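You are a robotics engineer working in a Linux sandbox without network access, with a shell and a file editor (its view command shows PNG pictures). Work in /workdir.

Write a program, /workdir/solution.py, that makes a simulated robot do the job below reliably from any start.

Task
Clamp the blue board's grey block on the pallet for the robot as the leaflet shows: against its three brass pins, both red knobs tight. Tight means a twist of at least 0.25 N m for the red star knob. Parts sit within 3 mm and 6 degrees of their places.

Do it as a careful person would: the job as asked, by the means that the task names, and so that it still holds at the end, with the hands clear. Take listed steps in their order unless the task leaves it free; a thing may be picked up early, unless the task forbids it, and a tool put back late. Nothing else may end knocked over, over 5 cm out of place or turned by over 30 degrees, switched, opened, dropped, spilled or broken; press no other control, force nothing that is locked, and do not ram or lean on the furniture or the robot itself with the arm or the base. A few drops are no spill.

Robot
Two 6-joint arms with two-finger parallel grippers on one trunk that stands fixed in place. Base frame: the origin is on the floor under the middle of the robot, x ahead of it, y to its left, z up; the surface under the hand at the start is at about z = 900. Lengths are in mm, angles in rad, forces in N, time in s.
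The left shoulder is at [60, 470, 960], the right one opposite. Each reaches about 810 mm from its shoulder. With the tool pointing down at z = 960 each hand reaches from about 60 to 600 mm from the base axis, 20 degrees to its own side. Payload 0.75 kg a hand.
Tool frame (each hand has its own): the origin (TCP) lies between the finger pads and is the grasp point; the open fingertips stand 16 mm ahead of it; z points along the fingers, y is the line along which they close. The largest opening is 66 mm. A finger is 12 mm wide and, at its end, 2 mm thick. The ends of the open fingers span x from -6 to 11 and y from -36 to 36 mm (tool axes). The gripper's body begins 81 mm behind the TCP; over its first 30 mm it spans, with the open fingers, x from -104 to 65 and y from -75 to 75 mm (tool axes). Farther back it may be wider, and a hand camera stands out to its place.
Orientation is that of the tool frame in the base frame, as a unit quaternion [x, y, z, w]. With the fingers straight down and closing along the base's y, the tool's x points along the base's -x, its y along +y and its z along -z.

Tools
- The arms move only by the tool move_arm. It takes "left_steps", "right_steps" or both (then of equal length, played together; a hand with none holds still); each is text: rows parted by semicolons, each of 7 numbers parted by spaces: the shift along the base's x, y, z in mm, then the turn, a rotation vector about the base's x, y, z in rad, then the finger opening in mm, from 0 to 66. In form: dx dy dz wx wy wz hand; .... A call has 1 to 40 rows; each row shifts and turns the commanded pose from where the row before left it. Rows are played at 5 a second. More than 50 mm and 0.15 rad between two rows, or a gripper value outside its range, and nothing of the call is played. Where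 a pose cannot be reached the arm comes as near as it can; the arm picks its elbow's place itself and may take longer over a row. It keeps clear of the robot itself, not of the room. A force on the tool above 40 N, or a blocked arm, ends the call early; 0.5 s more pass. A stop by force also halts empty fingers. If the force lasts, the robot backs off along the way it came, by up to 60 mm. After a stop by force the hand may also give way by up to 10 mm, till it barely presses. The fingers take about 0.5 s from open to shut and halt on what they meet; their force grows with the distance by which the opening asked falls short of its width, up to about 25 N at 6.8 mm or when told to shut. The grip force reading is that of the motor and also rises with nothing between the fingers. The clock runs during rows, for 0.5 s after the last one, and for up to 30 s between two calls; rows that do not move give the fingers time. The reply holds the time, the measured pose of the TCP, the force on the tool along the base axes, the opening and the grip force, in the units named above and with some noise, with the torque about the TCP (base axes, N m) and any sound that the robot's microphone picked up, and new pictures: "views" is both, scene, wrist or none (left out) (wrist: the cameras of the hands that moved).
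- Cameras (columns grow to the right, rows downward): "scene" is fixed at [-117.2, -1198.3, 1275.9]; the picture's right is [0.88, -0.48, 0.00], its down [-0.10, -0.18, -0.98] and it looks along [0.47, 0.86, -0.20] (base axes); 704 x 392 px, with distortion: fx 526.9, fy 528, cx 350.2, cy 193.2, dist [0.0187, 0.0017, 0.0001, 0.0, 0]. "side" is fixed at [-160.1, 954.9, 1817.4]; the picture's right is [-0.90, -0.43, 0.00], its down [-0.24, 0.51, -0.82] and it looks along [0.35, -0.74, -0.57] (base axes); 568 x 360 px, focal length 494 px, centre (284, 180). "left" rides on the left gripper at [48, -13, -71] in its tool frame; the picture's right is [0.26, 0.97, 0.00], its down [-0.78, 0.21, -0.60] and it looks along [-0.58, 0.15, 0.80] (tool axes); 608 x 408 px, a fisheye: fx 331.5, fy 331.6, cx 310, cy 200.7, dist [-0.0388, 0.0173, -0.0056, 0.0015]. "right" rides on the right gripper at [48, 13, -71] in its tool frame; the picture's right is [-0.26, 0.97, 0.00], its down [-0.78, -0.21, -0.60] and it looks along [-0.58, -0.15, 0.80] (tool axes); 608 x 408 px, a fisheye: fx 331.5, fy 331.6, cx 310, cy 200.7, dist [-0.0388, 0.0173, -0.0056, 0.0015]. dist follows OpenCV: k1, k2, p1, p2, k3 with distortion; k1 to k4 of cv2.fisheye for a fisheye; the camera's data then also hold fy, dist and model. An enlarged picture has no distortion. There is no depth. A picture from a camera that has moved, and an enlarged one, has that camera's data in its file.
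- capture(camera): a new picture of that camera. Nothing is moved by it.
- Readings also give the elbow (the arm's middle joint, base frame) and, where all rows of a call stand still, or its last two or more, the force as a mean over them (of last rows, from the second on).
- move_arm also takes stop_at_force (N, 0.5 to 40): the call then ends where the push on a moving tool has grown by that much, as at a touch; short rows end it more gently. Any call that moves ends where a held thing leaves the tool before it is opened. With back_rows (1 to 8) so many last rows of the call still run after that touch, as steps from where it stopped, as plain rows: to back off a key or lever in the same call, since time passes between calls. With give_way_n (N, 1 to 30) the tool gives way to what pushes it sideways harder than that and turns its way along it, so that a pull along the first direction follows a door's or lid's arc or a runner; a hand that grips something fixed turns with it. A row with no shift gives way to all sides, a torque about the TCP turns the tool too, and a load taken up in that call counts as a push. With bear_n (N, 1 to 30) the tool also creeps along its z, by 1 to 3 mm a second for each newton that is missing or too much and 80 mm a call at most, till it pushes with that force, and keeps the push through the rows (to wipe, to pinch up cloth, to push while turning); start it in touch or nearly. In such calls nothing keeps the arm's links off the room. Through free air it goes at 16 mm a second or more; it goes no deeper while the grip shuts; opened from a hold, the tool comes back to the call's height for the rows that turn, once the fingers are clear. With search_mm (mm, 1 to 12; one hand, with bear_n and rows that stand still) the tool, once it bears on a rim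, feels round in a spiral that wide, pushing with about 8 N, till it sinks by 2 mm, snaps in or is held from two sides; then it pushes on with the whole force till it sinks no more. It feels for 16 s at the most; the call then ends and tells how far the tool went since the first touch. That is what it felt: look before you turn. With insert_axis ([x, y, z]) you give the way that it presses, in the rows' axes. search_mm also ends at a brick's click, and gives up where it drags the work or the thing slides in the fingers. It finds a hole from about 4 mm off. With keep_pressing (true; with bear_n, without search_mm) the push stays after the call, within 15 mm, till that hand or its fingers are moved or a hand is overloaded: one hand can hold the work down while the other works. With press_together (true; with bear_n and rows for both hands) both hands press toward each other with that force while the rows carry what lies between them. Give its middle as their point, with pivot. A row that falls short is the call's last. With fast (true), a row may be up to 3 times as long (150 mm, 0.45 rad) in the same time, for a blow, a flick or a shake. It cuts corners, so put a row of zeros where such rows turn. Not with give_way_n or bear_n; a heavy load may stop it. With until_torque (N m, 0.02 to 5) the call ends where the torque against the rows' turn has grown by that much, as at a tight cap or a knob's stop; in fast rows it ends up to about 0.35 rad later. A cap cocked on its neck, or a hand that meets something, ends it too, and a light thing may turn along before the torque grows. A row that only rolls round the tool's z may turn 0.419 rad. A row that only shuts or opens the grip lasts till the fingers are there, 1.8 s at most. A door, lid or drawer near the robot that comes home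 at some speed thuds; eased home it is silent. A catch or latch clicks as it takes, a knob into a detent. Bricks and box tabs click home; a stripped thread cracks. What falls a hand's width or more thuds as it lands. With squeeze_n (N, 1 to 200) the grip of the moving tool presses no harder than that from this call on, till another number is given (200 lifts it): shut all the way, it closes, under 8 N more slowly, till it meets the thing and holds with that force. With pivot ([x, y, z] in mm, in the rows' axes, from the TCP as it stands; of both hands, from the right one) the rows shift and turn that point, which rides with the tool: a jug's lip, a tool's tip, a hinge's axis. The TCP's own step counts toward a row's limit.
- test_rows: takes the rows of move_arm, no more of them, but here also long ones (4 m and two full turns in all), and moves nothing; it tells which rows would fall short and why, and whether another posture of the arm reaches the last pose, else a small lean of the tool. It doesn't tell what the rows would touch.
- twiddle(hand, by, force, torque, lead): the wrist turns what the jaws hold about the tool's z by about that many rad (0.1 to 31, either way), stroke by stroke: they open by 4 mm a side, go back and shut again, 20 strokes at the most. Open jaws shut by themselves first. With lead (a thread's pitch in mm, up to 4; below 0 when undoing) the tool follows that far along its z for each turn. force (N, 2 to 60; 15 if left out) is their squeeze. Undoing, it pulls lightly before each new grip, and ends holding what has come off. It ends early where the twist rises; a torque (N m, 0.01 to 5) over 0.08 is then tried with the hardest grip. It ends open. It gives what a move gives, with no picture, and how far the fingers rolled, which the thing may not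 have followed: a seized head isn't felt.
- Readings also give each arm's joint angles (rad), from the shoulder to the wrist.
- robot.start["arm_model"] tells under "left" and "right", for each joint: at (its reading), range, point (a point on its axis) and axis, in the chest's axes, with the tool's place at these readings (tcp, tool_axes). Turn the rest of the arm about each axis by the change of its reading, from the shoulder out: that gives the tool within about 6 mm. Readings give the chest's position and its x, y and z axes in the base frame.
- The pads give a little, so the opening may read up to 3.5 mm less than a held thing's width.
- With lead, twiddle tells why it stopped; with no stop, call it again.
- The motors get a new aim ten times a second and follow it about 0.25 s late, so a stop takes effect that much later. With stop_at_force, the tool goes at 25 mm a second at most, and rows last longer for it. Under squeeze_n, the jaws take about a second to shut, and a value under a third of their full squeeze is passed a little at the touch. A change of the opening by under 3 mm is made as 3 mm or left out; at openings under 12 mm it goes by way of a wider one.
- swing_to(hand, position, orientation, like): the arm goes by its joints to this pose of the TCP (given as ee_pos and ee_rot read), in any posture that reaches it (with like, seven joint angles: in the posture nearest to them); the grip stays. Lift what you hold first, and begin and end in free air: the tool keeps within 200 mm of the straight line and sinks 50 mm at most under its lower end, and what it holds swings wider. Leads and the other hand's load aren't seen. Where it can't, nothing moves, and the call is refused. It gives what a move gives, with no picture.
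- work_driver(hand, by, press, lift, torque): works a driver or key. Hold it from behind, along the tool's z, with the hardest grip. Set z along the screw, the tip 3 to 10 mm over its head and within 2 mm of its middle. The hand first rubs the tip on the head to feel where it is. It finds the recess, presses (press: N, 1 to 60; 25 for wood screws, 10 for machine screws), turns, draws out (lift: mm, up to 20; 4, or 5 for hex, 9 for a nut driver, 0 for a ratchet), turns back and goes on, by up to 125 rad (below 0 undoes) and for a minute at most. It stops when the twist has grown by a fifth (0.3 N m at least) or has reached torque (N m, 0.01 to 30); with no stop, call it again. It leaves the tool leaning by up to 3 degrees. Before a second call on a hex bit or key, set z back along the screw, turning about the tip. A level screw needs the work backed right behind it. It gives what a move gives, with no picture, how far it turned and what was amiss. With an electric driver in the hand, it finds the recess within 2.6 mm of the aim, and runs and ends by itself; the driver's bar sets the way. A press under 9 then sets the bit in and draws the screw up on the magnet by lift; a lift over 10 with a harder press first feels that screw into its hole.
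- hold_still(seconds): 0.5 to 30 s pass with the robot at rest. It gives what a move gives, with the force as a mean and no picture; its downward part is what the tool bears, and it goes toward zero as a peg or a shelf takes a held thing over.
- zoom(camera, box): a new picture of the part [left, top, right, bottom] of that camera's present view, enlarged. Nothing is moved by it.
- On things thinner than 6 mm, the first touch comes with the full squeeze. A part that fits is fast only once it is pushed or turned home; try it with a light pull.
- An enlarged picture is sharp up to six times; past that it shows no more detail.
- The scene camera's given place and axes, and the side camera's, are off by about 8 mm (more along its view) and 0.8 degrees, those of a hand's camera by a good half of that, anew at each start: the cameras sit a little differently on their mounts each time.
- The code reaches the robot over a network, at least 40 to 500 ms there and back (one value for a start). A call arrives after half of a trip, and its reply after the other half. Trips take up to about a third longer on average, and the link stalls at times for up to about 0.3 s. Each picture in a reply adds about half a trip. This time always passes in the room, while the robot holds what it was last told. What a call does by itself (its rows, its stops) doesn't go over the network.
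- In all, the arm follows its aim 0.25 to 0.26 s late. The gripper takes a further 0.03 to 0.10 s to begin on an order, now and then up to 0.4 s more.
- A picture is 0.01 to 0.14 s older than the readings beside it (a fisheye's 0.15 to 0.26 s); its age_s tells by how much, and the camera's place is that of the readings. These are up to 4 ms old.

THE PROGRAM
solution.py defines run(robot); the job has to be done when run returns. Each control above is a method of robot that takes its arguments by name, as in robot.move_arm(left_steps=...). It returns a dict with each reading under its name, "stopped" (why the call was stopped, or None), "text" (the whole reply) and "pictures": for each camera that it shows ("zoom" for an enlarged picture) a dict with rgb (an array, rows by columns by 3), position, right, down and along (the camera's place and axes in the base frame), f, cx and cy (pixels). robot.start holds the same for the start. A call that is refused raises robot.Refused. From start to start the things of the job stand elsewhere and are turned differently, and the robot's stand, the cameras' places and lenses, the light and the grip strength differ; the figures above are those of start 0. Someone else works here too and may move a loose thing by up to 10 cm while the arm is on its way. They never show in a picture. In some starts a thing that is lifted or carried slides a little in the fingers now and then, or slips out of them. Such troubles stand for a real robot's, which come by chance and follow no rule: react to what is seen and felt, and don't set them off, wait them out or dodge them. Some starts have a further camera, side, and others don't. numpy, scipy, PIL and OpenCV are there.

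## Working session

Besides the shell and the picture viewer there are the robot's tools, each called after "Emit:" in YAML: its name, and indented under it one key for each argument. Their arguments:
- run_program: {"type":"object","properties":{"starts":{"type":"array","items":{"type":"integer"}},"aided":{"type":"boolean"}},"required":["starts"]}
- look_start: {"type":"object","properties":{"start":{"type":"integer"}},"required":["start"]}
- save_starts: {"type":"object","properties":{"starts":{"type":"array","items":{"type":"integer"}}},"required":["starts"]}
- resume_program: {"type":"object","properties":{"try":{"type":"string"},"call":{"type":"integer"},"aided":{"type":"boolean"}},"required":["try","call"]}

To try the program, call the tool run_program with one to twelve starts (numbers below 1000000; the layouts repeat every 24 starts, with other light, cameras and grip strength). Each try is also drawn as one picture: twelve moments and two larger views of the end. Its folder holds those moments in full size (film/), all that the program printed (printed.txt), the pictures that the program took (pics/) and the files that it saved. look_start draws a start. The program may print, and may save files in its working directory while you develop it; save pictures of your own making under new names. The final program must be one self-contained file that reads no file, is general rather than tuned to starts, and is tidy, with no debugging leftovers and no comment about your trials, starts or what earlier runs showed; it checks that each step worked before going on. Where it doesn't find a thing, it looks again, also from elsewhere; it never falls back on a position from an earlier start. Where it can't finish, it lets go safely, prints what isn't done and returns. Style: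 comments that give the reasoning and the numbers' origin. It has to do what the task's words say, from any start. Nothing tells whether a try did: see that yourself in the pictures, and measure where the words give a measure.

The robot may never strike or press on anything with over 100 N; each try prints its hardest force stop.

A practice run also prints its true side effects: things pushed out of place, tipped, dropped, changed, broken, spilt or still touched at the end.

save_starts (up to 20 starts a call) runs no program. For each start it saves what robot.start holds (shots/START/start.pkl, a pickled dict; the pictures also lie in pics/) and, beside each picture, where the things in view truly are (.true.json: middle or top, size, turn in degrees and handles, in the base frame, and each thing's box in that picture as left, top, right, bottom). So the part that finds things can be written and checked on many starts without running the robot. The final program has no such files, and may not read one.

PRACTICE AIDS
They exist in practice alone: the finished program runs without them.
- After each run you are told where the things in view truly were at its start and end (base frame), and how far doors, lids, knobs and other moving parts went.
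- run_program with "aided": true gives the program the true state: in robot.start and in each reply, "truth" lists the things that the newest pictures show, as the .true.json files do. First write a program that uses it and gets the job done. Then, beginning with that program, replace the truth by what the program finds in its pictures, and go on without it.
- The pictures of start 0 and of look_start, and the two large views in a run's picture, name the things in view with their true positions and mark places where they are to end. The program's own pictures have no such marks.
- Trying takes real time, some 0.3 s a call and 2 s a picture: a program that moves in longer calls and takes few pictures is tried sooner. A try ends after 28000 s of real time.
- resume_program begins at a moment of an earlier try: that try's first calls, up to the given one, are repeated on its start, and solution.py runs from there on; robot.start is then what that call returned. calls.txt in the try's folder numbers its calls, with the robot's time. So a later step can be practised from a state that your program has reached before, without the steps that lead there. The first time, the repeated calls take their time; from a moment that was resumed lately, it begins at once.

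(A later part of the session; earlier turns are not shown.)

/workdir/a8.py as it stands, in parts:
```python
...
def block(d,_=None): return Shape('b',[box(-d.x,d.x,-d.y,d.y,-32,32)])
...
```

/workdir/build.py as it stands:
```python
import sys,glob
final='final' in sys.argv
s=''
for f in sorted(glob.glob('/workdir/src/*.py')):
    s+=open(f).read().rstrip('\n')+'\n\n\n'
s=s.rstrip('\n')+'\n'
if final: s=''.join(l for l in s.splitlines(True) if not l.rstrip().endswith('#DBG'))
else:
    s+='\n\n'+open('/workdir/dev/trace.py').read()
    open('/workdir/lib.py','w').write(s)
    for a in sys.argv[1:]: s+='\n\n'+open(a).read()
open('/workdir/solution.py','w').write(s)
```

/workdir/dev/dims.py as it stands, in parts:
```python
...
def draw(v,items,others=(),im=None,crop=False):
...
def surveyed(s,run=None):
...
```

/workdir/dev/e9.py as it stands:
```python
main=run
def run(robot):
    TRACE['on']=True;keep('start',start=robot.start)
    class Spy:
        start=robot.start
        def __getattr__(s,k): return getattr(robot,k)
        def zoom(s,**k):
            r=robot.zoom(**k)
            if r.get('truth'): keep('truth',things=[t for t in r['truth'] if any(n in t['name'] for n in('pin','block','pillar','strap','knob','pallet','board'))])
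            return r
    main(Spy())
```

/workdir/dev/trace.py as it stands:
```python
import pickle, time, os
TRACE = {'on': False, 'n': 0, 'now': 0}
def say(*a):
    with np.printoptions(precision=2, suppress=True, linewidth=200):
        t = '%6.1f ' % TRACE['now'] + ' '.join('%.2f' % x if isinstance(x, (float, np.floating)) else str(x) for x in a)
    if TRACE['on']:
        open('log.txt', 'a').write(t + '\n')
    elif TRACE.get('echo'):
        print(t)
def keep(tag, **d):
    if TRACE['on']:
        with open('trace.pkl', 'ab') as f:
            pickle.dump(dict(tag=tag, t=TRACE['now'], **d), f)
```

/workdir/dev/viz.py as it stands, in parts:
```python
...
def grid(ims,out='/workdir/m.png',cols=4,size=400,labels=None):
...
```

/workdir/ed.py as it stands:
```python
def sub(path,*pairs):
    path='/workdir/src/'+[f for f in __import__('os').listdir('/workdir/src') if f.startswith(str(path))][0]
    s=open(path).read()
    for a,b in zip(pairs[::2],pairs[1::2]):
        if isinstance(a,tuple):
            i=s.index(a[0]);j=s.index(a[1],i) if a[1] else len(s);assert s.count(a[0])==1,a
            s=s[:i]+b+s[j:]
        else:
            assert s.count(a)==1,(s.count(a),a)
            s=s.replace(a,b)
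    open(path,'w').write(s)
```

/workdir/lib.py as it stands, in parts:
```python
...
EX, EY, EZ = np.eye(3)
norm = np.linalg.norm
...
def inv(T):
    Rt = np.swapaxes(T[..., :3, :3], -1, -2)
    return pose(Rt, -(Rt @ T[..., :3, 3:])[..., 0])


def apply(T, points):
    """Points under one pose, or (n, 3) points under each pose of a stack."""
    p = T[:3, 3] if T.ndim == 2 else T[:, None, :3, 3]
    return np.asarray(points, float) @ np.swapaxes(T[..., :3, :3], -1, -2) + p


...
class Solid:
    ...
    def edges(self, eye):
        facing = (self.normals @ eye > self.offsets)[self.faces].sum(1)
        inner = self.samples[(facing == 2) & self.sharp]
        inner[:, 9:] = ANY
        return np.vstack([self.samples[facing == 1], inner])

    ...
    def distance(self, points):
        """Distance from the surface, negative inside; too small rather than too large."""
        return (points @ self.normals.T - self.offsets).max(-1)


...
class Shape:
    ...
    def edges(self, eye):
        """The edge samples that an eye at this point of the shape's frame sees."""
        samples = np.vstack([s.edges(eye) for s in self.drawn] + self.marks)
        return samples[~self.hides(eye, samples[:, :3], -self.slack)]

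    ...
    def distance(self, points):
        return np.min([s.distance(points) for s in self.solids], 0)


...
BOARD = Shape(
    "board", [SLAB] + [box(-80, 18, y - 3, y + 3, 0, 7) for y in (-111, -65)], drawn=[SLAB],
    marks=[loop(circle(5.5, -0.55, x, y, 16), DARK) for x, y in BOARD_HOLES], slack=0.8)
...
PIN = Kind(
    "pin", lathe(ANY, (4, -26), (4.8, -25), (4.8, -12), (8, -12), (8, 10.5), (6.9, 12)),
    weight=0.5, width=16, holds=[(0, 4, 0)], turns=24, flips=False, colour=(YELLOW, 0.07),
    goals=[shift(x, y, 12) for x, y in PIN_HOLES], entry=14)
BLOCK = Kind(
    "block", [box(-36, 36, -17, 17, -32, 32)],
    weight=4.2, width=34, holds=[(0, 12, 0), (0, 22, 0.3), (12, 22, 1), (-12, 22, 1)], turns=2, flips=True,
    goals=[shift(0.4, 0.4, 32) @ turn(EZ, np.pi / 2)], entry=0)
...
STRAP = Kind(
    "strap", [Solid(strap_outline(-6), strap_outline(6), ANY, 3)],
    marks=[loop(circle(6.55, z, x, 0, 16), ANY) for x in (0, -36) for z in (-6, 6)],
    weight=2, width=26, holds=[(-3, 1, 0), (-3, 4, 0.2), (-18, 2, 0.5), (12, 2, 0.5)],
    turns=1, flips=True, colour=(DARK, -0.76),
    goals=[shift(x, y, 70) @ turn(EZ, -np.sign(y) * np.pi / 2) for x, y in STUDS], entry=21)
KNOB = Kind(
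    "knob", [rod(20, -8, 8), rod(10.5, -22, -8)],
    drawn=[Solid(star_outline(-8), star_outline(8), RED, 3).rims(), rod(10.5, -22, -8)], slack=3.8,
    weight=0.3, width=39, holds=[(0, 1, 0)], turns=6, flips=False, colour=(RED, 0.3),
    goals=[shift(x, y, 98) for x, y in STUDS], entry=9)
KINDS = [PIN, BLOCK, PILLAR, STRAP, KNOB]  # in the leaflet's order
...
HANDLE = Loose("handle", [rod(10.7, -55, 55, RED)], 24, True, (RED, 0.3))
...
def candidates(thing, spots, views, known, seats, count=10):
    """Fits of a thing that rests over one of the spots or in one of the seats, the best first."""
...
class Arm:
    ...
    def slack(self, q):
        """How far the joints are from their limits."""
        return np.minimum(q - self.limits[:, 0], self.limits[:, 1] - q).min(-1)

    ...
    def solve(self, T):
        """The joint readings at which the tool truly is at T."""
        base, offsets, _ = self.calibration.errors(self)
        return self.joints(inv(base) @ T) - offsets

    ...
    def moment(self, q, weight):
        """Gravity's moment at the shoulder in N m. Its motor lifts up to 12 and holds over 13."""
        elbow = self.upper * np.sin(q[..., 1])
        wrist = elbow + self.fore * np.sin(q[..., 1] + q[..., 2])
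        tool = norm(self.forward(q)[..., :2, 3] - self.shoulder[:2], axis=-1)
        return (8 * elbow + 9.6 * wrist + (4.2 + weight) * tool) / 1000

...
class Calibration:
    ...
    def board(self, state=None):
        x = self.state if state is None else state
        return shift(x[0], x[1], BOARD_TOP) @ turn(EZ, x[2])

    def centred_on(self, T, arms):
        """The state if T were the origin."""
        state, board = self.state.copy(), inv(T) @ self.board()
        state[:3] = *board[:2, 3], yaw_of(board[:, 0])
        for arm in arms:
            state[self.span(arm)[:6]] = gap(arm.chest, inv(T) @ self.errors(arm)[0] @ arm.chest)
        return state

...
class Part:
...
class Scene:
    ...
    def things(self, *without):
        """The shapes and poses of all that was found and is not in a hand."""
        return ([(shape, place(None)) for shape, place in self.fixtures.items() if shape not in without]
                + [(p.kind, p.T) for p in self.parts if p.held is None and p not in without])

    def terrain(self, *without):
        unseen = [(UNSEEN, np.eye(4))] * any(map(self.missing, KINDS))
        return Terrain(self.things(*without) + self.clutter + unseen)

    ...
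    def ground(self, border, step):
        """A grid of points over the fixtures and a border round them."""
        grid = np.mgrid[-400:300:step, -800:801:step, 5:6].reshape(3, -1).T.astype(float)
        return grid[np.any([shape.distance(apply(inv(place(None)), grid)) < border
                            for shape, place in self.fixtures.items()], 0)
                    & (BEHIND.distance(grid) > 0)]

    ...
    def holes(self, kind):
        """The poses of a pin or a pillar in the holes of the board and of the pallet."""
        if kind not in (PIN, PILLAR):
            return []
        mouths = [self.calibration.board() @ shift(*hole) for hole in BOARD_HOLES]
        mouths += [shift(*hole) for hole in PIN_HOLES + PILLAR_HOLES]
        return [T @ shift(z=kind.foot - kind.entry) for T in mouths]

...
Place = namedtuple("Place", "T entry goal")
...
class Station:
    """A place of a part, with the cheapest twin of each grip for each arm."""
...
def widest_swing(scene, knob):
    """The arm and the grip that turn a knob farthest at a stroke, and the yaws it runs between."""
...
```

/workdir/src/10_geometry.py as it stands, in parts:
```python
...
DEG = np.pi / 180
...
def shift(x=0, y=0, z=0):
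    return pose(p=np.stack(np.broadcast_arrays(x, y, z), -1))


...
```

```bash
cd /workdir && cat > a28.py <<'E'
from dev.dims import *
import lib
ims=[];lab=[]
for s in map(int,sys.argv[1:]):
    S,V,tr=surveyed(s,13 if s in(0,2,4,6,9,11) else 12);S.parts=[p for p in tr if p.kind in(KNOB,STRAP,BLOCK)]
    spots=S.ground(150,4);off=BOARD.distance(apply(inv(S.calibration.board()),spots))
    for kind,sp in [(HANDLE,spots[(off > 20) & (off < 110)][::3] + 40 * EX)]+[(PIN,spots[off<125])]*(s==9):
        F=candidates(kind,sp,V,S.things(),S.holes(kind))
        print(s,kind.name,*[f"{f.merit:.2f}/{f.seen}@{f.T[:3,3].round()}" for f in F[:5 if kind is PIN else 1]],len(kind.edges(np.array([0,200,200.]))))
        f=F[0] if kind is HANDLE else [f for f in F if min(norm(f.T[:3,3]-p.T[:3,3]) for p in tr)>20][0]
        for v in sorted(V,key=lambda v:-len(v.edges(kind,f.T)))[:2]: ims.append(draw(v,[(kind,f.T)],crop=True));lab.append(f'{s} {norm(v.T[:3,3]-f.T[:3,3]):.0f}')
grid(ims,cols=5,size=200,labels=lab)
E
python3 a28.py 9 11 5 8
```

```text
9 handle 0.19/688@[ 101. -522.  -12.] 124
9 pin 0.65/887@[-177. -321.    3.] 0.64/704@[-173.  -75.    3.] 0.63/571@[-118. -264.    9.] 0.37/950@[-118. -264.    8.] 0.23/1067@[-175. -318.  -11.] 130
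11 handle 0.30/776@[  80. -377.  -12.] 124
5 handle 0.30/687@[  79. -364.  -13.] 124
8 handle 0.26/642@[ 102. -542.  -13.] 124
```

View /workdir/m.png

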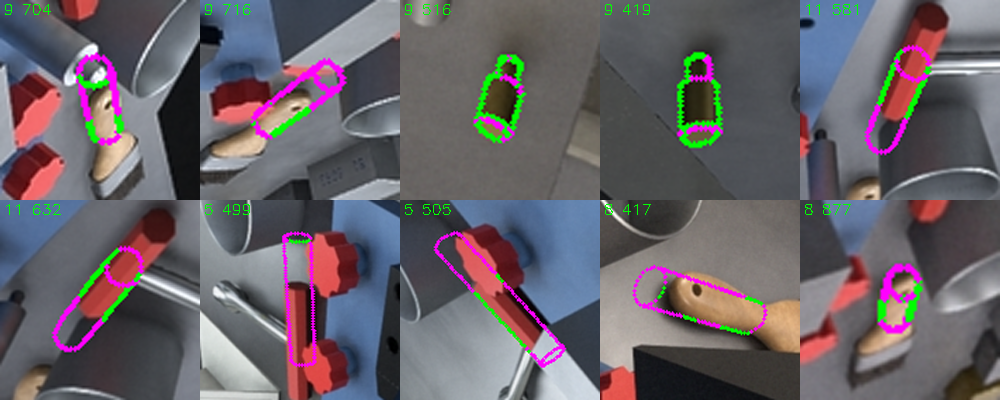

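```bash
cd /workdir && python3 - <<'E'
from ed import sub
sub(50,'spots[(off > 20) & (off < 110)][::3] + 40 * EX','spots[off > 20][::3]')
E
python3 build.py dev/e9.py; cat > a29.py <<'E'
from dev.dims import *
S,V,tr=surveyed(9,13);S.missing=lambda k:0;st0=S.calibration.state.copy()
print([a.foot for a in S.arms])
for dx,dy in (0,0),(0,50),(0,150),(0,300),(-50,0),(20,-20):
    S.calibration.state=st0;S.calibration.state=S.calibration.centred_on(shift(dx,dy),S.arms);S.calibration.state[:3]=st0[:3];S.parts=[];o=[]
    def c(kind,i):
        s=Station(S.arms,kind,Place(kind.goals[i],kind.entry,i),S.terrain());return '/'.join('%.1f'%x for x in (s.costs+kind.grip_costs).min(1))
    for kind in KINDS:
        base=list(S.parts);o.append(kind.name)
        for i in range(len(kind.goals)):
            S.parts=base;x=c(kind,i);S.parts=base+[Part(kind,T) for j,T in enumerate(kind.goals) if j!=i];y=c(kind,i)
            o.append(x if x==y else x+'>'+y)
        S.parts=base+[Part(kind,T) for T in kind.goals]
    for i in 0,1:
        k=S.parts[-2+i];k.goal=i;a,g,h,l=widest_swing(S,k);o.append(f"[{a.name[0]}{np.arccos(-g[2,2])/DEG:.0f} {(h-l)/DEG:.0f}]")
    print((560+dx,20+dy),*o)
E
python3 a29.py
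```

```text
[array([-501.33,  453.83,   36.23]), array([-498.65, -490.89,   38.38])]
(560, 20) pin 2.0/4.8 2.4/inf>3.1/inf 3.1/2.4 block 63.5/102.4 pillar 0.4/inf inf/0.7 strap 2.3/inf inf/2.6 knob 1.4/inf inf/3.2 [l52 95] [r52 80]
(560, 70) pin 1.4/inf 2.4/inf>3.0/inf 2.4/inf block 28.1/inf pillar 0.3/inf 6.5/1.0 strap 1.7/inf inf/5.1 knob 0.7/inf inf/inf [l52 120] [r52 45]
(560, 170) pin 0.7/inf 1.3/inf 0.8/inf block 3.0/inf pillar 0.1/inf 2.4/5.9 strap 1.1/inf inf/inf knob 0.4/inf 1.0/inf [l45 150] [l38 70]
(560, 320) pin 0.2/inf>0.4/inf 0.0/inf 0.1/inf block 0.0/inf pillar 0.0/inf 0.5/inf strap 0.6/inf 1.0/inf knob 0.1/inf 0.3/inf [l8 180] [l30 140]
(510, 20) pin 1.1/4.2 2.4/2.9>3.0/inf 2.4/2.4 block 12.0/30.9 pillar 0.2/inf 13.0/0.3 strap 1.2/inf inf/1.5 knob 0.7/inf inf/1.6 [l52 125] [r52 110]
(580, 0) pin 3.6/4.7 2.7/inf>inf/inf inf/2.4 block inf/118.1 pillar 0.7/inf inf/0.7 strap 3.3/inf inf/3.0 knob 2.3/inf inf/2.7 [l52 75] [r52 75]
```

```bash
cd /workdir && python3 - <<'E'
from ed import sub
sub(40,'0.45, 0.3, (-1.9, 1.9)','0.45, 0.18, (-1.9, 1.9)')
sub(60,('''    for height in (lift, 0):''','''    for spare, cost in'''),
'''    q = arm.solve(tools[picks])
    bends = np.array([q[:, 2], arm.solve(shift(z=lift) @ tools[picks])[:, 2], q[:, 4] + 0.3])
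    # With a nearly straight elbow or wrist the arm moves jerkily; far out it is too weak for the block.
    strain[picks] = (12 * (np.maximum(0.8 - bends, 0) ** 2).sum(0)
                     + 24 * np.maximum(arm.moment(q, kind.weight) - 11.4, 0) ** 2)
    picks = picks[arm.slack(q) > 0.06 * margin]
''','FIRST_TURN = 70','FIRST_TURN = 45')
sub(25,'(12, 2, 0.5)],','(12, 2, 0.5), (20, 2, 1.5)],')
E
python3 build.py dev/e9.py; sed -i "s|return '/'.join('%.1f'%x for x in (s.costs+kind.grip_costs).min(1))|ai,gi=np.unravel_index((s.costs+kind.grip_costs).argmin(),s.costs.shape);a=S.arms[ai];T=kind.goals[i]@kind.twins[s.twins[ai,gi]]@kind.grips[gi];q=a.solve(T);return '/'.join('%.1f'%x for x in (s.costs+kind.grip_costs).min(1))+(f' {T[:3,3].round()} l{np.arccos(-T[2,2])/DEG:.0f} cam{T[2,0]:.1f} b{q[2]:.2f} M{a.moment(q,4.2):.1f}' if kind is BLOCK else '')|" a29.py; python3 a29.py | tail -6
```

```text
(560, 20) pin 2.0/4.8 2.4/inf>3.1/inf 3.1/2.4 block 63.9/102.8 [ 0. 23. 59.] l75 cam-1.0 b0.78 M13.0 pillar 0.4/inf inf/0.7 strap 2.3/inf inf/2.6 knob 1.4/inf inf/1.3 [l52 95] [r52 80]
(560, 70) pin 1.4/inf 2.4/inf>3.0/inf 2.4/5.5 block 28.3/inf [ 0. 24. 56.] l67 cam0.9 b0.89 M12.4 pillar 0.3/inf 6.8/1.0 strap 1.7/inf inf/5.3 knob 0.7/inf inf/2.0 [l52 120] [r60 65]
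(560, 170) pin 0.7/inf 1.3/inf 0.8/inf block 3.0/inf [ 0. 19. 56.] l52 cam0.8 b0.97 M11.6 pillar 0.1/inf 2.4/5.5 strap 1.1/inf 5.5/inf knob 0.3/inf 1.0/inf [l45 150] [l38 70]
(560, 320) pin 0.2/inf>0.4/inf 0.0/inf 0.1/inf block 0.0/inf [ 0.  4. 51.] l8 cam0.1 b0.79 M11.1 pillar 0.0/inf 0.5/inf strap 0.6/inf 1.0/inf knob 0.1/inf 0.3/inf [l8 180] [l30 140]
(510, 20) pin 1.1/4.2 2.4/2.9>3.0/inf 2.4/2.4 block 12.2/31.3 [ 0. 24. 56.] l67 cam0.9 b1.06 M12.0 pillar 0.2/inf 13.3/0.3 strap 1.2/inf inf/1.5 knob 0.7/5.0>0.7/inf inf/0.8 [l52 125] [r52 110]
(580, 0) pin 3.6/4.7 2.7/inf>inf/inf inf/2.4 block inf/118.5 [  0. -22.  59.] l75 cam-1.0 b0.56 M13.6 pillar 0.7/inf inf/0.7 strap 3.3/inf inf/3.0 knob 2.1/inf inf/1.3 [l60 85] [r52 75]
```

```bash
cd /workdir; ls; wc -l src/*.py; cat build.py; cat dev/e9.py
```

```text
a1.py
a10.py
a11.py
a12.py
a13.py
a14.py
a15.py
a16.py
a17.py
a18.py
a19.py
a2.py
a20.py
a21.py
a22.py
a23.py
a24.py
a25.py
a26.py
a27.py
a28.py
a29.py
a3.py
a4.py
a5.py
a6.py
a7.py
a8.py
a9.py
build.py
bviews.pkl
dev
ed.py
lg.sh
lib.py
m.png
m2.png
mont.py
o1.txt
o2.txt
pics
pnp.pkl
puts.py
runs
shots
solution.py
src
src_v13
start0
tr.py
views.pkl
   85 src/10_geometry.py
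  130 src/20_shapes.py
  132 src/25_things.py
  156 src/30_vision.py
   43 src/35_terrain.py
  136 src/37_search.py
  368 src/40_arm.py
  332 src/50_scene.py
  127 src/60_plan.py
  332 src/70_job.py
 1841 total
import sys,glob
final='final' in sys.argv
s=''
for f in sorted(glob.glob('/workdir/src/*.py')):
    s+=open(f).read().rstrip('\n')+'\n\n\n'
s=s.rstrip('\n')+'\n'
if final: s=''.join(l for l in s.splitlines(True) if not l.rstrip().endswith('#DBG'))
else:
    s+='\n\n'+open('/workdir/dev/trace.py').read()
    open('/workdir/lib.py','w').write(s)
    for a in sys.argv[1:]: s+='\n\n'+open(a).read()
open('/workdir/solution.py','w').write(s)
main=run
def run(robot):
    TRACE['on']=True;keep('start',start=robot.start)
    class Spy:
        start=robot.start
        def __getattr__(s,k): return getattr(robot,k)
        def zoom(s,**k):
            r=robot.zoom(**k)
            if r.get('truth'): keep('truth',things=[t for t in r['truth'] if any(n in t['name'] for n in('pin','block','pillar','strap','knob','pallet','board'))])
            return r
    main(Spy())
```

```bash
cd /workdir; cat src/70_job.py
```

```text
# ---------------------------------------------------------------- the job

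PITCH = 1.5  # of the M10 studs


class Job(Scene):
    """The steps of the leaflet. Each is checked, and what has gone wrong is planned anew."""

    failures = 0  # tries in a row that brought no part to its place

    def holds(self, arm, since):
        """Make sure that the fingers still have their load; the pads give up to 3.5 mm."""
        part = arm.load
        if part and not -6 < arm.width - part.kind.width < 3:
            arm.load = None
            self.lose(part, "is not in the fingers", np.linspace(since[:3, 3], arm.tool[:3, 3], 8))

    def check_load(self, arm):
        """See in a close-up how the load sits in the fingers; tell how far it has slid."""
        part, tool = arm.load, arm.tool
        self.holds(arm, tool)
        local = apply(inv(arm.camera(arm.posture)) @ tool @ part.held, part.kind.corners)
        tangents = local[:, :2] / local[:, 2:]
        half = min(np.ptp(tangents, axis=0).max() / 2 + 0.15, 0.75)
        view = self.view(arm, (tangents.min(0) + tangents.max(0)) / 2, half)
        fits = []
        # It can slide along the pads and turn between them: a little, or else farther.
        for slide, twist, tries in (2, 0.05, 8), (5, 0.2, 40):
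            if not fits or fits[0].merit < 0.5:
                prior = spread([slide, 0.5, slide, 0.015, twist, 0.015], tool[:3, :3])
                fits.append(best_fit(part.kind, tool @ part.held, prior, [view], self.things(), tries, (24, 14, 9, 5, 3)))
        fit = fits[-1] if fits[-1].merit > fits[0].merit + 0.08 else fits[0]
        say("   load", view.number, part.kind.name, fit.seen, *[f.merit for f in fits], gap(part.held, inv(tool) @ fit.T) * [1, 1, 1, 57, 57, 57])  #DBG
        keep("fit", n=view.number, cam=view.T, tool=tool, kind=part.kind.name, T=fit.T, T0=tool @ part.held, load=True)  #DBG
        before = apply(part.held, part.kind.corners)
        if fit.merit > 0.25:
            part.held = inv(tool) @ fit.T
        return norm(apply(part.held, part.kind.corners) - before, axis=1).max()

    def hover(self, arm, part, grip):
        """Bring the open hand over a part, and see that it and those round it are as they were."""
        cleared = []
        while True:
            height = apply(part.T, part.kind.corners)[:, 2].max() - (part.T @ grip)[2, 3] + 40
            self.go(arm, arm.raised(arm.solve(part.T @ grip), height), 66)
            view = self.look(arm)
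            doubted = [part] * (not self.refit(part, [view])) + self.doubted(view)
            doubted = [other for other in doubted if other not in cleared]
            if not doubted:
                return
            self.confirm(doubted[0])
            cleared.append(doubted[0])

    def pick(self, move):
        arm, part = move.arm, move.part
        self.hover(arm, part, move.grip)
        arm.opening = move.opening
        arm.reach(part.T @ move.grip)
        arm.fingers(0)
        say("   shut", arm.width, arm.push, arm.reply[arm.name + "_grasp_force"])  #DBG
        # The pads centre the part and square it up; along them it stays as it was met.
        aside = gap(inv(move.grip), inv(arm.tool) @ part.T)
        part.held, arm.load = nudge(inv(move.grip), aside * [1, 0, 1, 0, 1, 0]), part
        self.holds(arm, part.T)
        risen = arm.rise(part.kind.entry + 15)
        say("   lifted", arm.width, gap(part.T, arm.tool @ part.held)[:3], arm.push)  #DBG
        self.holds(arm, part.T)
        if risen < 8:
            raise Setback(f"the {part.kind.name} does not come up")

    def descend(self, arm, seat, foot, entry):
        """Lower the load till it stalls, and press it on while it goes; return the height left.

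        The hand then goes slack, with the lag that it had in free air, which is returned too.
        """
        lag, free = arm.lag, arm.push
        height = due = gap(seat, arm.tool @ foot)[2]
        # In free air, friction holds the hand back by less than 5 mm.
        while height - due < 5 and height > 0.5 and arm.push < free + 7:
            # Once it has entered, the hole steers it.
            due = min(due + 0.7, height) - 3
            height = arm.sink(seat, foot, 3, 0.6 * (height > entry - 2))[2]
            self.holds(arm, seat)
        for force in 5, 8, 8, 8, 8:
            arm.bear(foot, -force * EZ, lag)
            before, height = height, gap(seat, arm.tool @ foot)[2]
            say("      bear", force, gap(seat, arm.tool @ foot) * [1, 1, 1, 57, 57, 57], arm.push, arm.force)  #DBG
            if before - height < 1 and (force > 5 or height < 1.5):
                break
        arm.bear(foot, -arm.load.kind.weight * EZ, lag)
        say("      eased", gap(seat, arm.tool @ foot) * [1, 1, 1, 57, 57, 57], arm.push, arm.force)  #DBG
        return height, lag

    def lower(self, arm, place, T):
        """Seat the load at T; tell whether it is seated."""
        part, kind, entry = arm.load, arm.load.kind, place.entry
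        special = kind if place.goal is not None else None
        if special is KNOB:
            T, entry = shift(z=entry) @ T, 0
        seat = shift(z=apply(T, kind.corners)[:, 2].min() - T[2, 3]) @ T
        foot = part.held @ inv(T) @ seat
        if special is BLOCK:
            # Down past the pins with 2.5 mm to spare, then lightly against them.
            for height in 32, 8:
                arm.reach(shift(-2.5, -2.5, height) @ seat, foot, 1, 3)
            seat = shift(0.7, 0.7) @ seat
            for _ in range(2):
                arm.sink(seat, foot, 0)
            return abs(self.descend(arm, seat, foot, -np.inf)[0]) < 3.5
        # A hole takes what comes within 2 mm of its middle. After a miss, try beside it.
        for aside in (0, 0), (1, -1), (-1, 1):
            arm.reach(shift(*aside, entry + 4.5) @ seat, foot, 0.8, 2)
            height, lag = self.descend(arm, shift(*aside) @ seat, foot, entry)
            if abs(height) < 3.5:
                say("   put", part.kind.name, gap(seat, arm.tool @ foot) * [1, 1, 1, 57, 57, 57])  #DBG
                return special is not KNOB or self.start_thread(arm, seat[:3, 3], foot, lag)
            say("      PECK", gap(seat, arm.tool @ foot)[:3])  #DBG
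            arm.rise(max(entry + 6 - height, 5))
        return False

    @staticmethod
    def swing(arm, axis, angle, **options):
        """Turn the hand about an upright axis, rising or sinking as the thread does."""
        angles = np.linspace(0, angle, int(abs(angle) / 0.05) + 2)
        screw = shift(*axis[:2], PITCH * angles / (2 * np.pi)) @ turn(EZ, angles) @ shift(*-axis[:2])
        before = arm.tool
        arm.follow(arm.solve(screw @ before), **options)
        return angle / 2 + wrap(yaw_of((arm.tool @ inv(before))[:, 0]) - angle / 2)

    def start_thread(self, arm, axis, foot, lag):
        """Turn the knob while it bears on its stud, and try with a light pull whether it has caught."""
        arm.bear(foot, -4 * EZ, lag)
        self.swing(arm, axis, -FIRST_TURN, pace=18, rest=1)
        level = arm.tool[2, 3]
        arm.bear(foot, 7 * EZ, lag)
        say("      pull", arm.tool[2, 3] - level, arm.push, arm.force)  #DBG
        caught = arm.tool[2, 3] < level + 3
        arm.bear(foot, np.zeros(3), lag)
        return caught

    def release(self, arm, T, opening):
        """Let the load go at T, draw back and see that it is there."""
        part, arm.load = arm.load, None
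        part.T, part.held = T, None
        arm.fingers(opening)
        arm.rise(45)
        arm.fingers(66)
        if not self.refit(part, [self.look(arm)]):
            self.confirm(part)

    def put(self, arm, places):
        """Put the load down at one of the places, or else at a rest."""
        part, kind = arm.load, arm.load.kind
        for attempt in range(7):
            terrain = self.terrain()
            choice = (attempt < 4 and landing(arm, places, terrain)
                      or landing(arm, rests(self, kind, terrain), terrain))
            if not choice:
                raise Setback(f"the {kind.name} sits too badly in the fingers")
            (place, T, opening), since = choice, arm.tool
            try:
                self.go(arm, arm.raised(arm.solve(T @ inv(part.held)), 36 if kind is BLOCK else place.entry + 20), 0)
                self.holds(arm, since)
                self.look(arm)
                if self.check_load(arm) > 4:
                    continue
                if self.lower(arm, place, T):
                    break
            except Blocked as trouble:
                print(f"Setback: {trouble}.")
                say("SETBACK", trouble)  #DBG
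            self.holds(arm, since)
            arm.rise(place.entry + 10)
        else:
            raise Setback(f"the {kind.name} does not go into its place")
        if kind is KNOB and place.goal is not None:
            T = shift(*T[:3, 3] + place.entry * EZ) @ turn(EZ, yaw_of((arm.tool @ part.held)[:, 0]))
        self.release(arm, T, opening)

    def tighten(self, arm, axis, room):
        """Turn on in small steps, by room at most; return the turn and whether the knob is tight.

        Friction falsifies the twist by up to 0.25 N m, so it has to read 0.55 twice running.
        """
        turned, twists = 0, [0]
        for _ in range(int(min(room, 40 * DEG) / (2.5 * DEG))):
            turned += self.swing(arm, axis, -2.5 * DEG, rest=1)
            twists.append(arm.torque[2])
            say("      tighten", turned / DEG, arm.width, arm.force, arm.torque)  #DBG
            if min(twists[-2:]) > 0.55:
                return turned, True
        return turned, False

    def screw_down(self, knob):
        """Turn a knob clockwise, stroke by stroke, till it is tight on its strap."""
        arm, grip, high, low = widest_swing(self, knob)
        axis, yaw = KNOB.goals[knob.goal][:3, 3], None
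        say("SCREW", arm.name, np.arccos(-grip[2, 2]) / DEG, high / DEG, low / DEG)  #DBG
        # The thread is six turns long; the strokes are enough for twelve.
        for _ in range(int(24 * np.pi / max(high - low - 30 * DEG, 30 * DEG))):
            # The pads lie flat on a lobe, or across two, every 30 degrees.
            lobe = yaw_of(knob.T[:, 0])
            start = high - (high - lobe + 5 * DEG) % (30 * DEG) + 5 * DEG
            if yaw is None:
                self.hover(arm, knob, turn(EZ, start - lobe) @ grip)
            else:
                self.swing(arm, axis, start - yaw, pace=35, rest=2)
                if arm.stopped or not self.refit(knob, [self.look(arm)]):
                    raise Setback("the hand has lost the knob")
            arm.reach(shift(*axis[:2], knob.T[2, 3]) @ turn(EZ, start) @ grip, np.eye(4), 1.5, 2.5)
            lag = arm.lag
            arm.fingers(0)
            if abs(arm.width - KNOB.width) > 7:
                raise Setback("the hand has lost the knob")
            yaw = start + self.swing(arm, axis, low - start, pace=25, until_torque=0.3)
            say("   stroke", (yaw - start) / DEG, knob.T[2, 3], arm.width, arm.force, arm.torque, arm.stopped)  #DBG
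            tight = False
            if arm.stopped or arm.torque[2] > 0.3:
                arm.bear(np.eye(4), np.zeros(3), lag)
                turned, tight = self.tighten(arm, axis, yaw - low)
                yaw += turned
            knob.T = knob.T @ turn(EZ, yaw - start)
            knob.T[2, 3] = max(knob.T[2, 3] + PITCH * (yaw - start) / (2 * np.pi), axis[2])
            arm.opening = 62
            arm.bear(np.eye(4), np.zeros(3), lag)
            if tight:
                arm.rise(40)
                self.confirm(knob)
                if knob.T[2, 3] > axis[2] + 2.5:
                    raise Setback("a knob is stiff before it bears on its strap")
                knob.tight = True
                return
        raise Setback("a knob does not get tight")

    def note_goals(self):
        """Mark the parts that are at a goal, with half a millimetre and a degree in hand."""
        for part in self.parts:
            part.goal = None
            for number, goal in enumerate(part.kind.goals if part.kind in KINDS else []):
                off = part.T[:3, 3] - goal[:3, 3]
                if part.kind is KNOB:  # anywhere along its thread
                    off[2] -= np.clip(off[2], 0, KNOB.entry)
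                axes = [2] if part.kind.round or part.kind is KNOB else [0, 2]
                askew = norm((goal @ part.kind.twins - part.T)[:, :3, axes], axis=1).max(1).min()
                if norm(off) < 2.5 and askew < 5 * DEG:
                    part.goal = number

    def advance(self, kind):
        """Bring a part of this kind one move nearer to a free goal, the easiest one first."""
        own = [part for part in self.parts if part.kind is kind]
        spins = turn(EZ, np.arange(0, 60 if kind is KNOB else 1, 15) * DEG)
        ends = [Place(T @ spin, kind.entry, number) for number, T in enumerate(kind.goals)
                for spin in spins if all(part.goal != number for part in own)]
        move = min((plan(self, part, ends, max(self.failures - 2, 0)) for part in own if part.goal is None), key=lambda move: move.cost)
        if np.isinf(move.cost):
            raise Setback(f"no {kind.name} lies so that it can be gripped")
        say("MOVE", kind.name, move.arm.name, np.arccos(-(move.part.T @ move.grip)[2, 2].clip(-1, 1)) / DEG, move.opening)  #DBG
        self.pick(move)
        self.put(move.arm, ends if move.place.goal is not None else [move.place])

    def assemble(self):
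        """Do whatever comes next in the leaflet, till nothing is left."""
        undone = None
        while self.failures < 12:
            self.find_lost()
            self.note_goals()
            self.failures = 0 if undone not in (None, self.undone()) else self.failures + 1
            undone = self.undone()
            keep("state", state=self.calibration.state, cov=self.calibration.cov, parts=[(p.kind.name, p.T, p.held, p.goal, p.tight) for p in self.parts])  #DBG
            slack = [p for p in self.parts if p.kind is KNOB and p.goal is not None and not p.tight]
            left = [kind for kind in KINDS if any(p.kind is kind and p.goal is None for p in self.parts)]
            if slack:
                self.screw_down(slack[0])
            elif left:
                self.advance(left[0])
            else:
                return self.inspect()

    def inspect(self):
        """Look the finished pallet over from three sides."""
        parts, views = [part for part in self.parts if part.kind in KINDS], []
        points = np.vstack([apply(part.T, part.kind.points[::9]) for part in parts])
        for _ in range(3):
            views.append(self.look_at(points, 220, views))
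        for part in parts:
            if not self.refit(part, views):
                self.confirm(part)
        self.note_goals()
        if self.undone():
            raise Setback("a part is out of place")

    def undone(self):
        """What is not done, in words."""
        counts = [(kind, sum(p.kind is kind and p.goal is not None and (p.tight or kind is not KNOB)
                             for p in self.parts)) for kind in KINDS]
        return ", ".join(f"{len(kind.goals) - done} x {kind.name}" for kind, done in counts
                         if done < len(kind.goals))

    def let_go(self):
        """Set down what is held, on whatever is under it, and draw the hand back."""
        for arm in self.out:
            with suppress(Setback):
                self.holds(arm, arm.tool)
                if arm.load:
                    self.descend(arm, shift(z=BENCH - arm.tool[2, 3]) @ arm.tool, np.eye(4), np.inf)
            with suppress(Setback):
                if arm.load:
                    self.release(arm, arm.tool @ arm.load.held, arm.load.kind.width + 8)
                else:
                    arm.fingers(max(arm.opening, min(arm.width + 10, 66)))
                    arm.rise(30)


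def run(robot):
    job = Job(robot)
    for _ in range(25):
        try:
            if not job.surveyed:
                job.take_stock()
            job.assemble()
            break
        except (Setback, robot.Refused) as trouble:
            print(f"Setback: {trouble}.")
            say("SETBACK", trouble)  #DBG
            job.let_go()
            # When nothing works several times running, the picture of the bench may be wrong.
            job.failures += 1
            job.surveyed &= job.failures not in (7, 8)
    for arm in job.arms:
        with suppress(Setback):
            job.park(arm)
    print(f"Not done: {job.undone()}." if job.undone() else "The block is clamped.")
```

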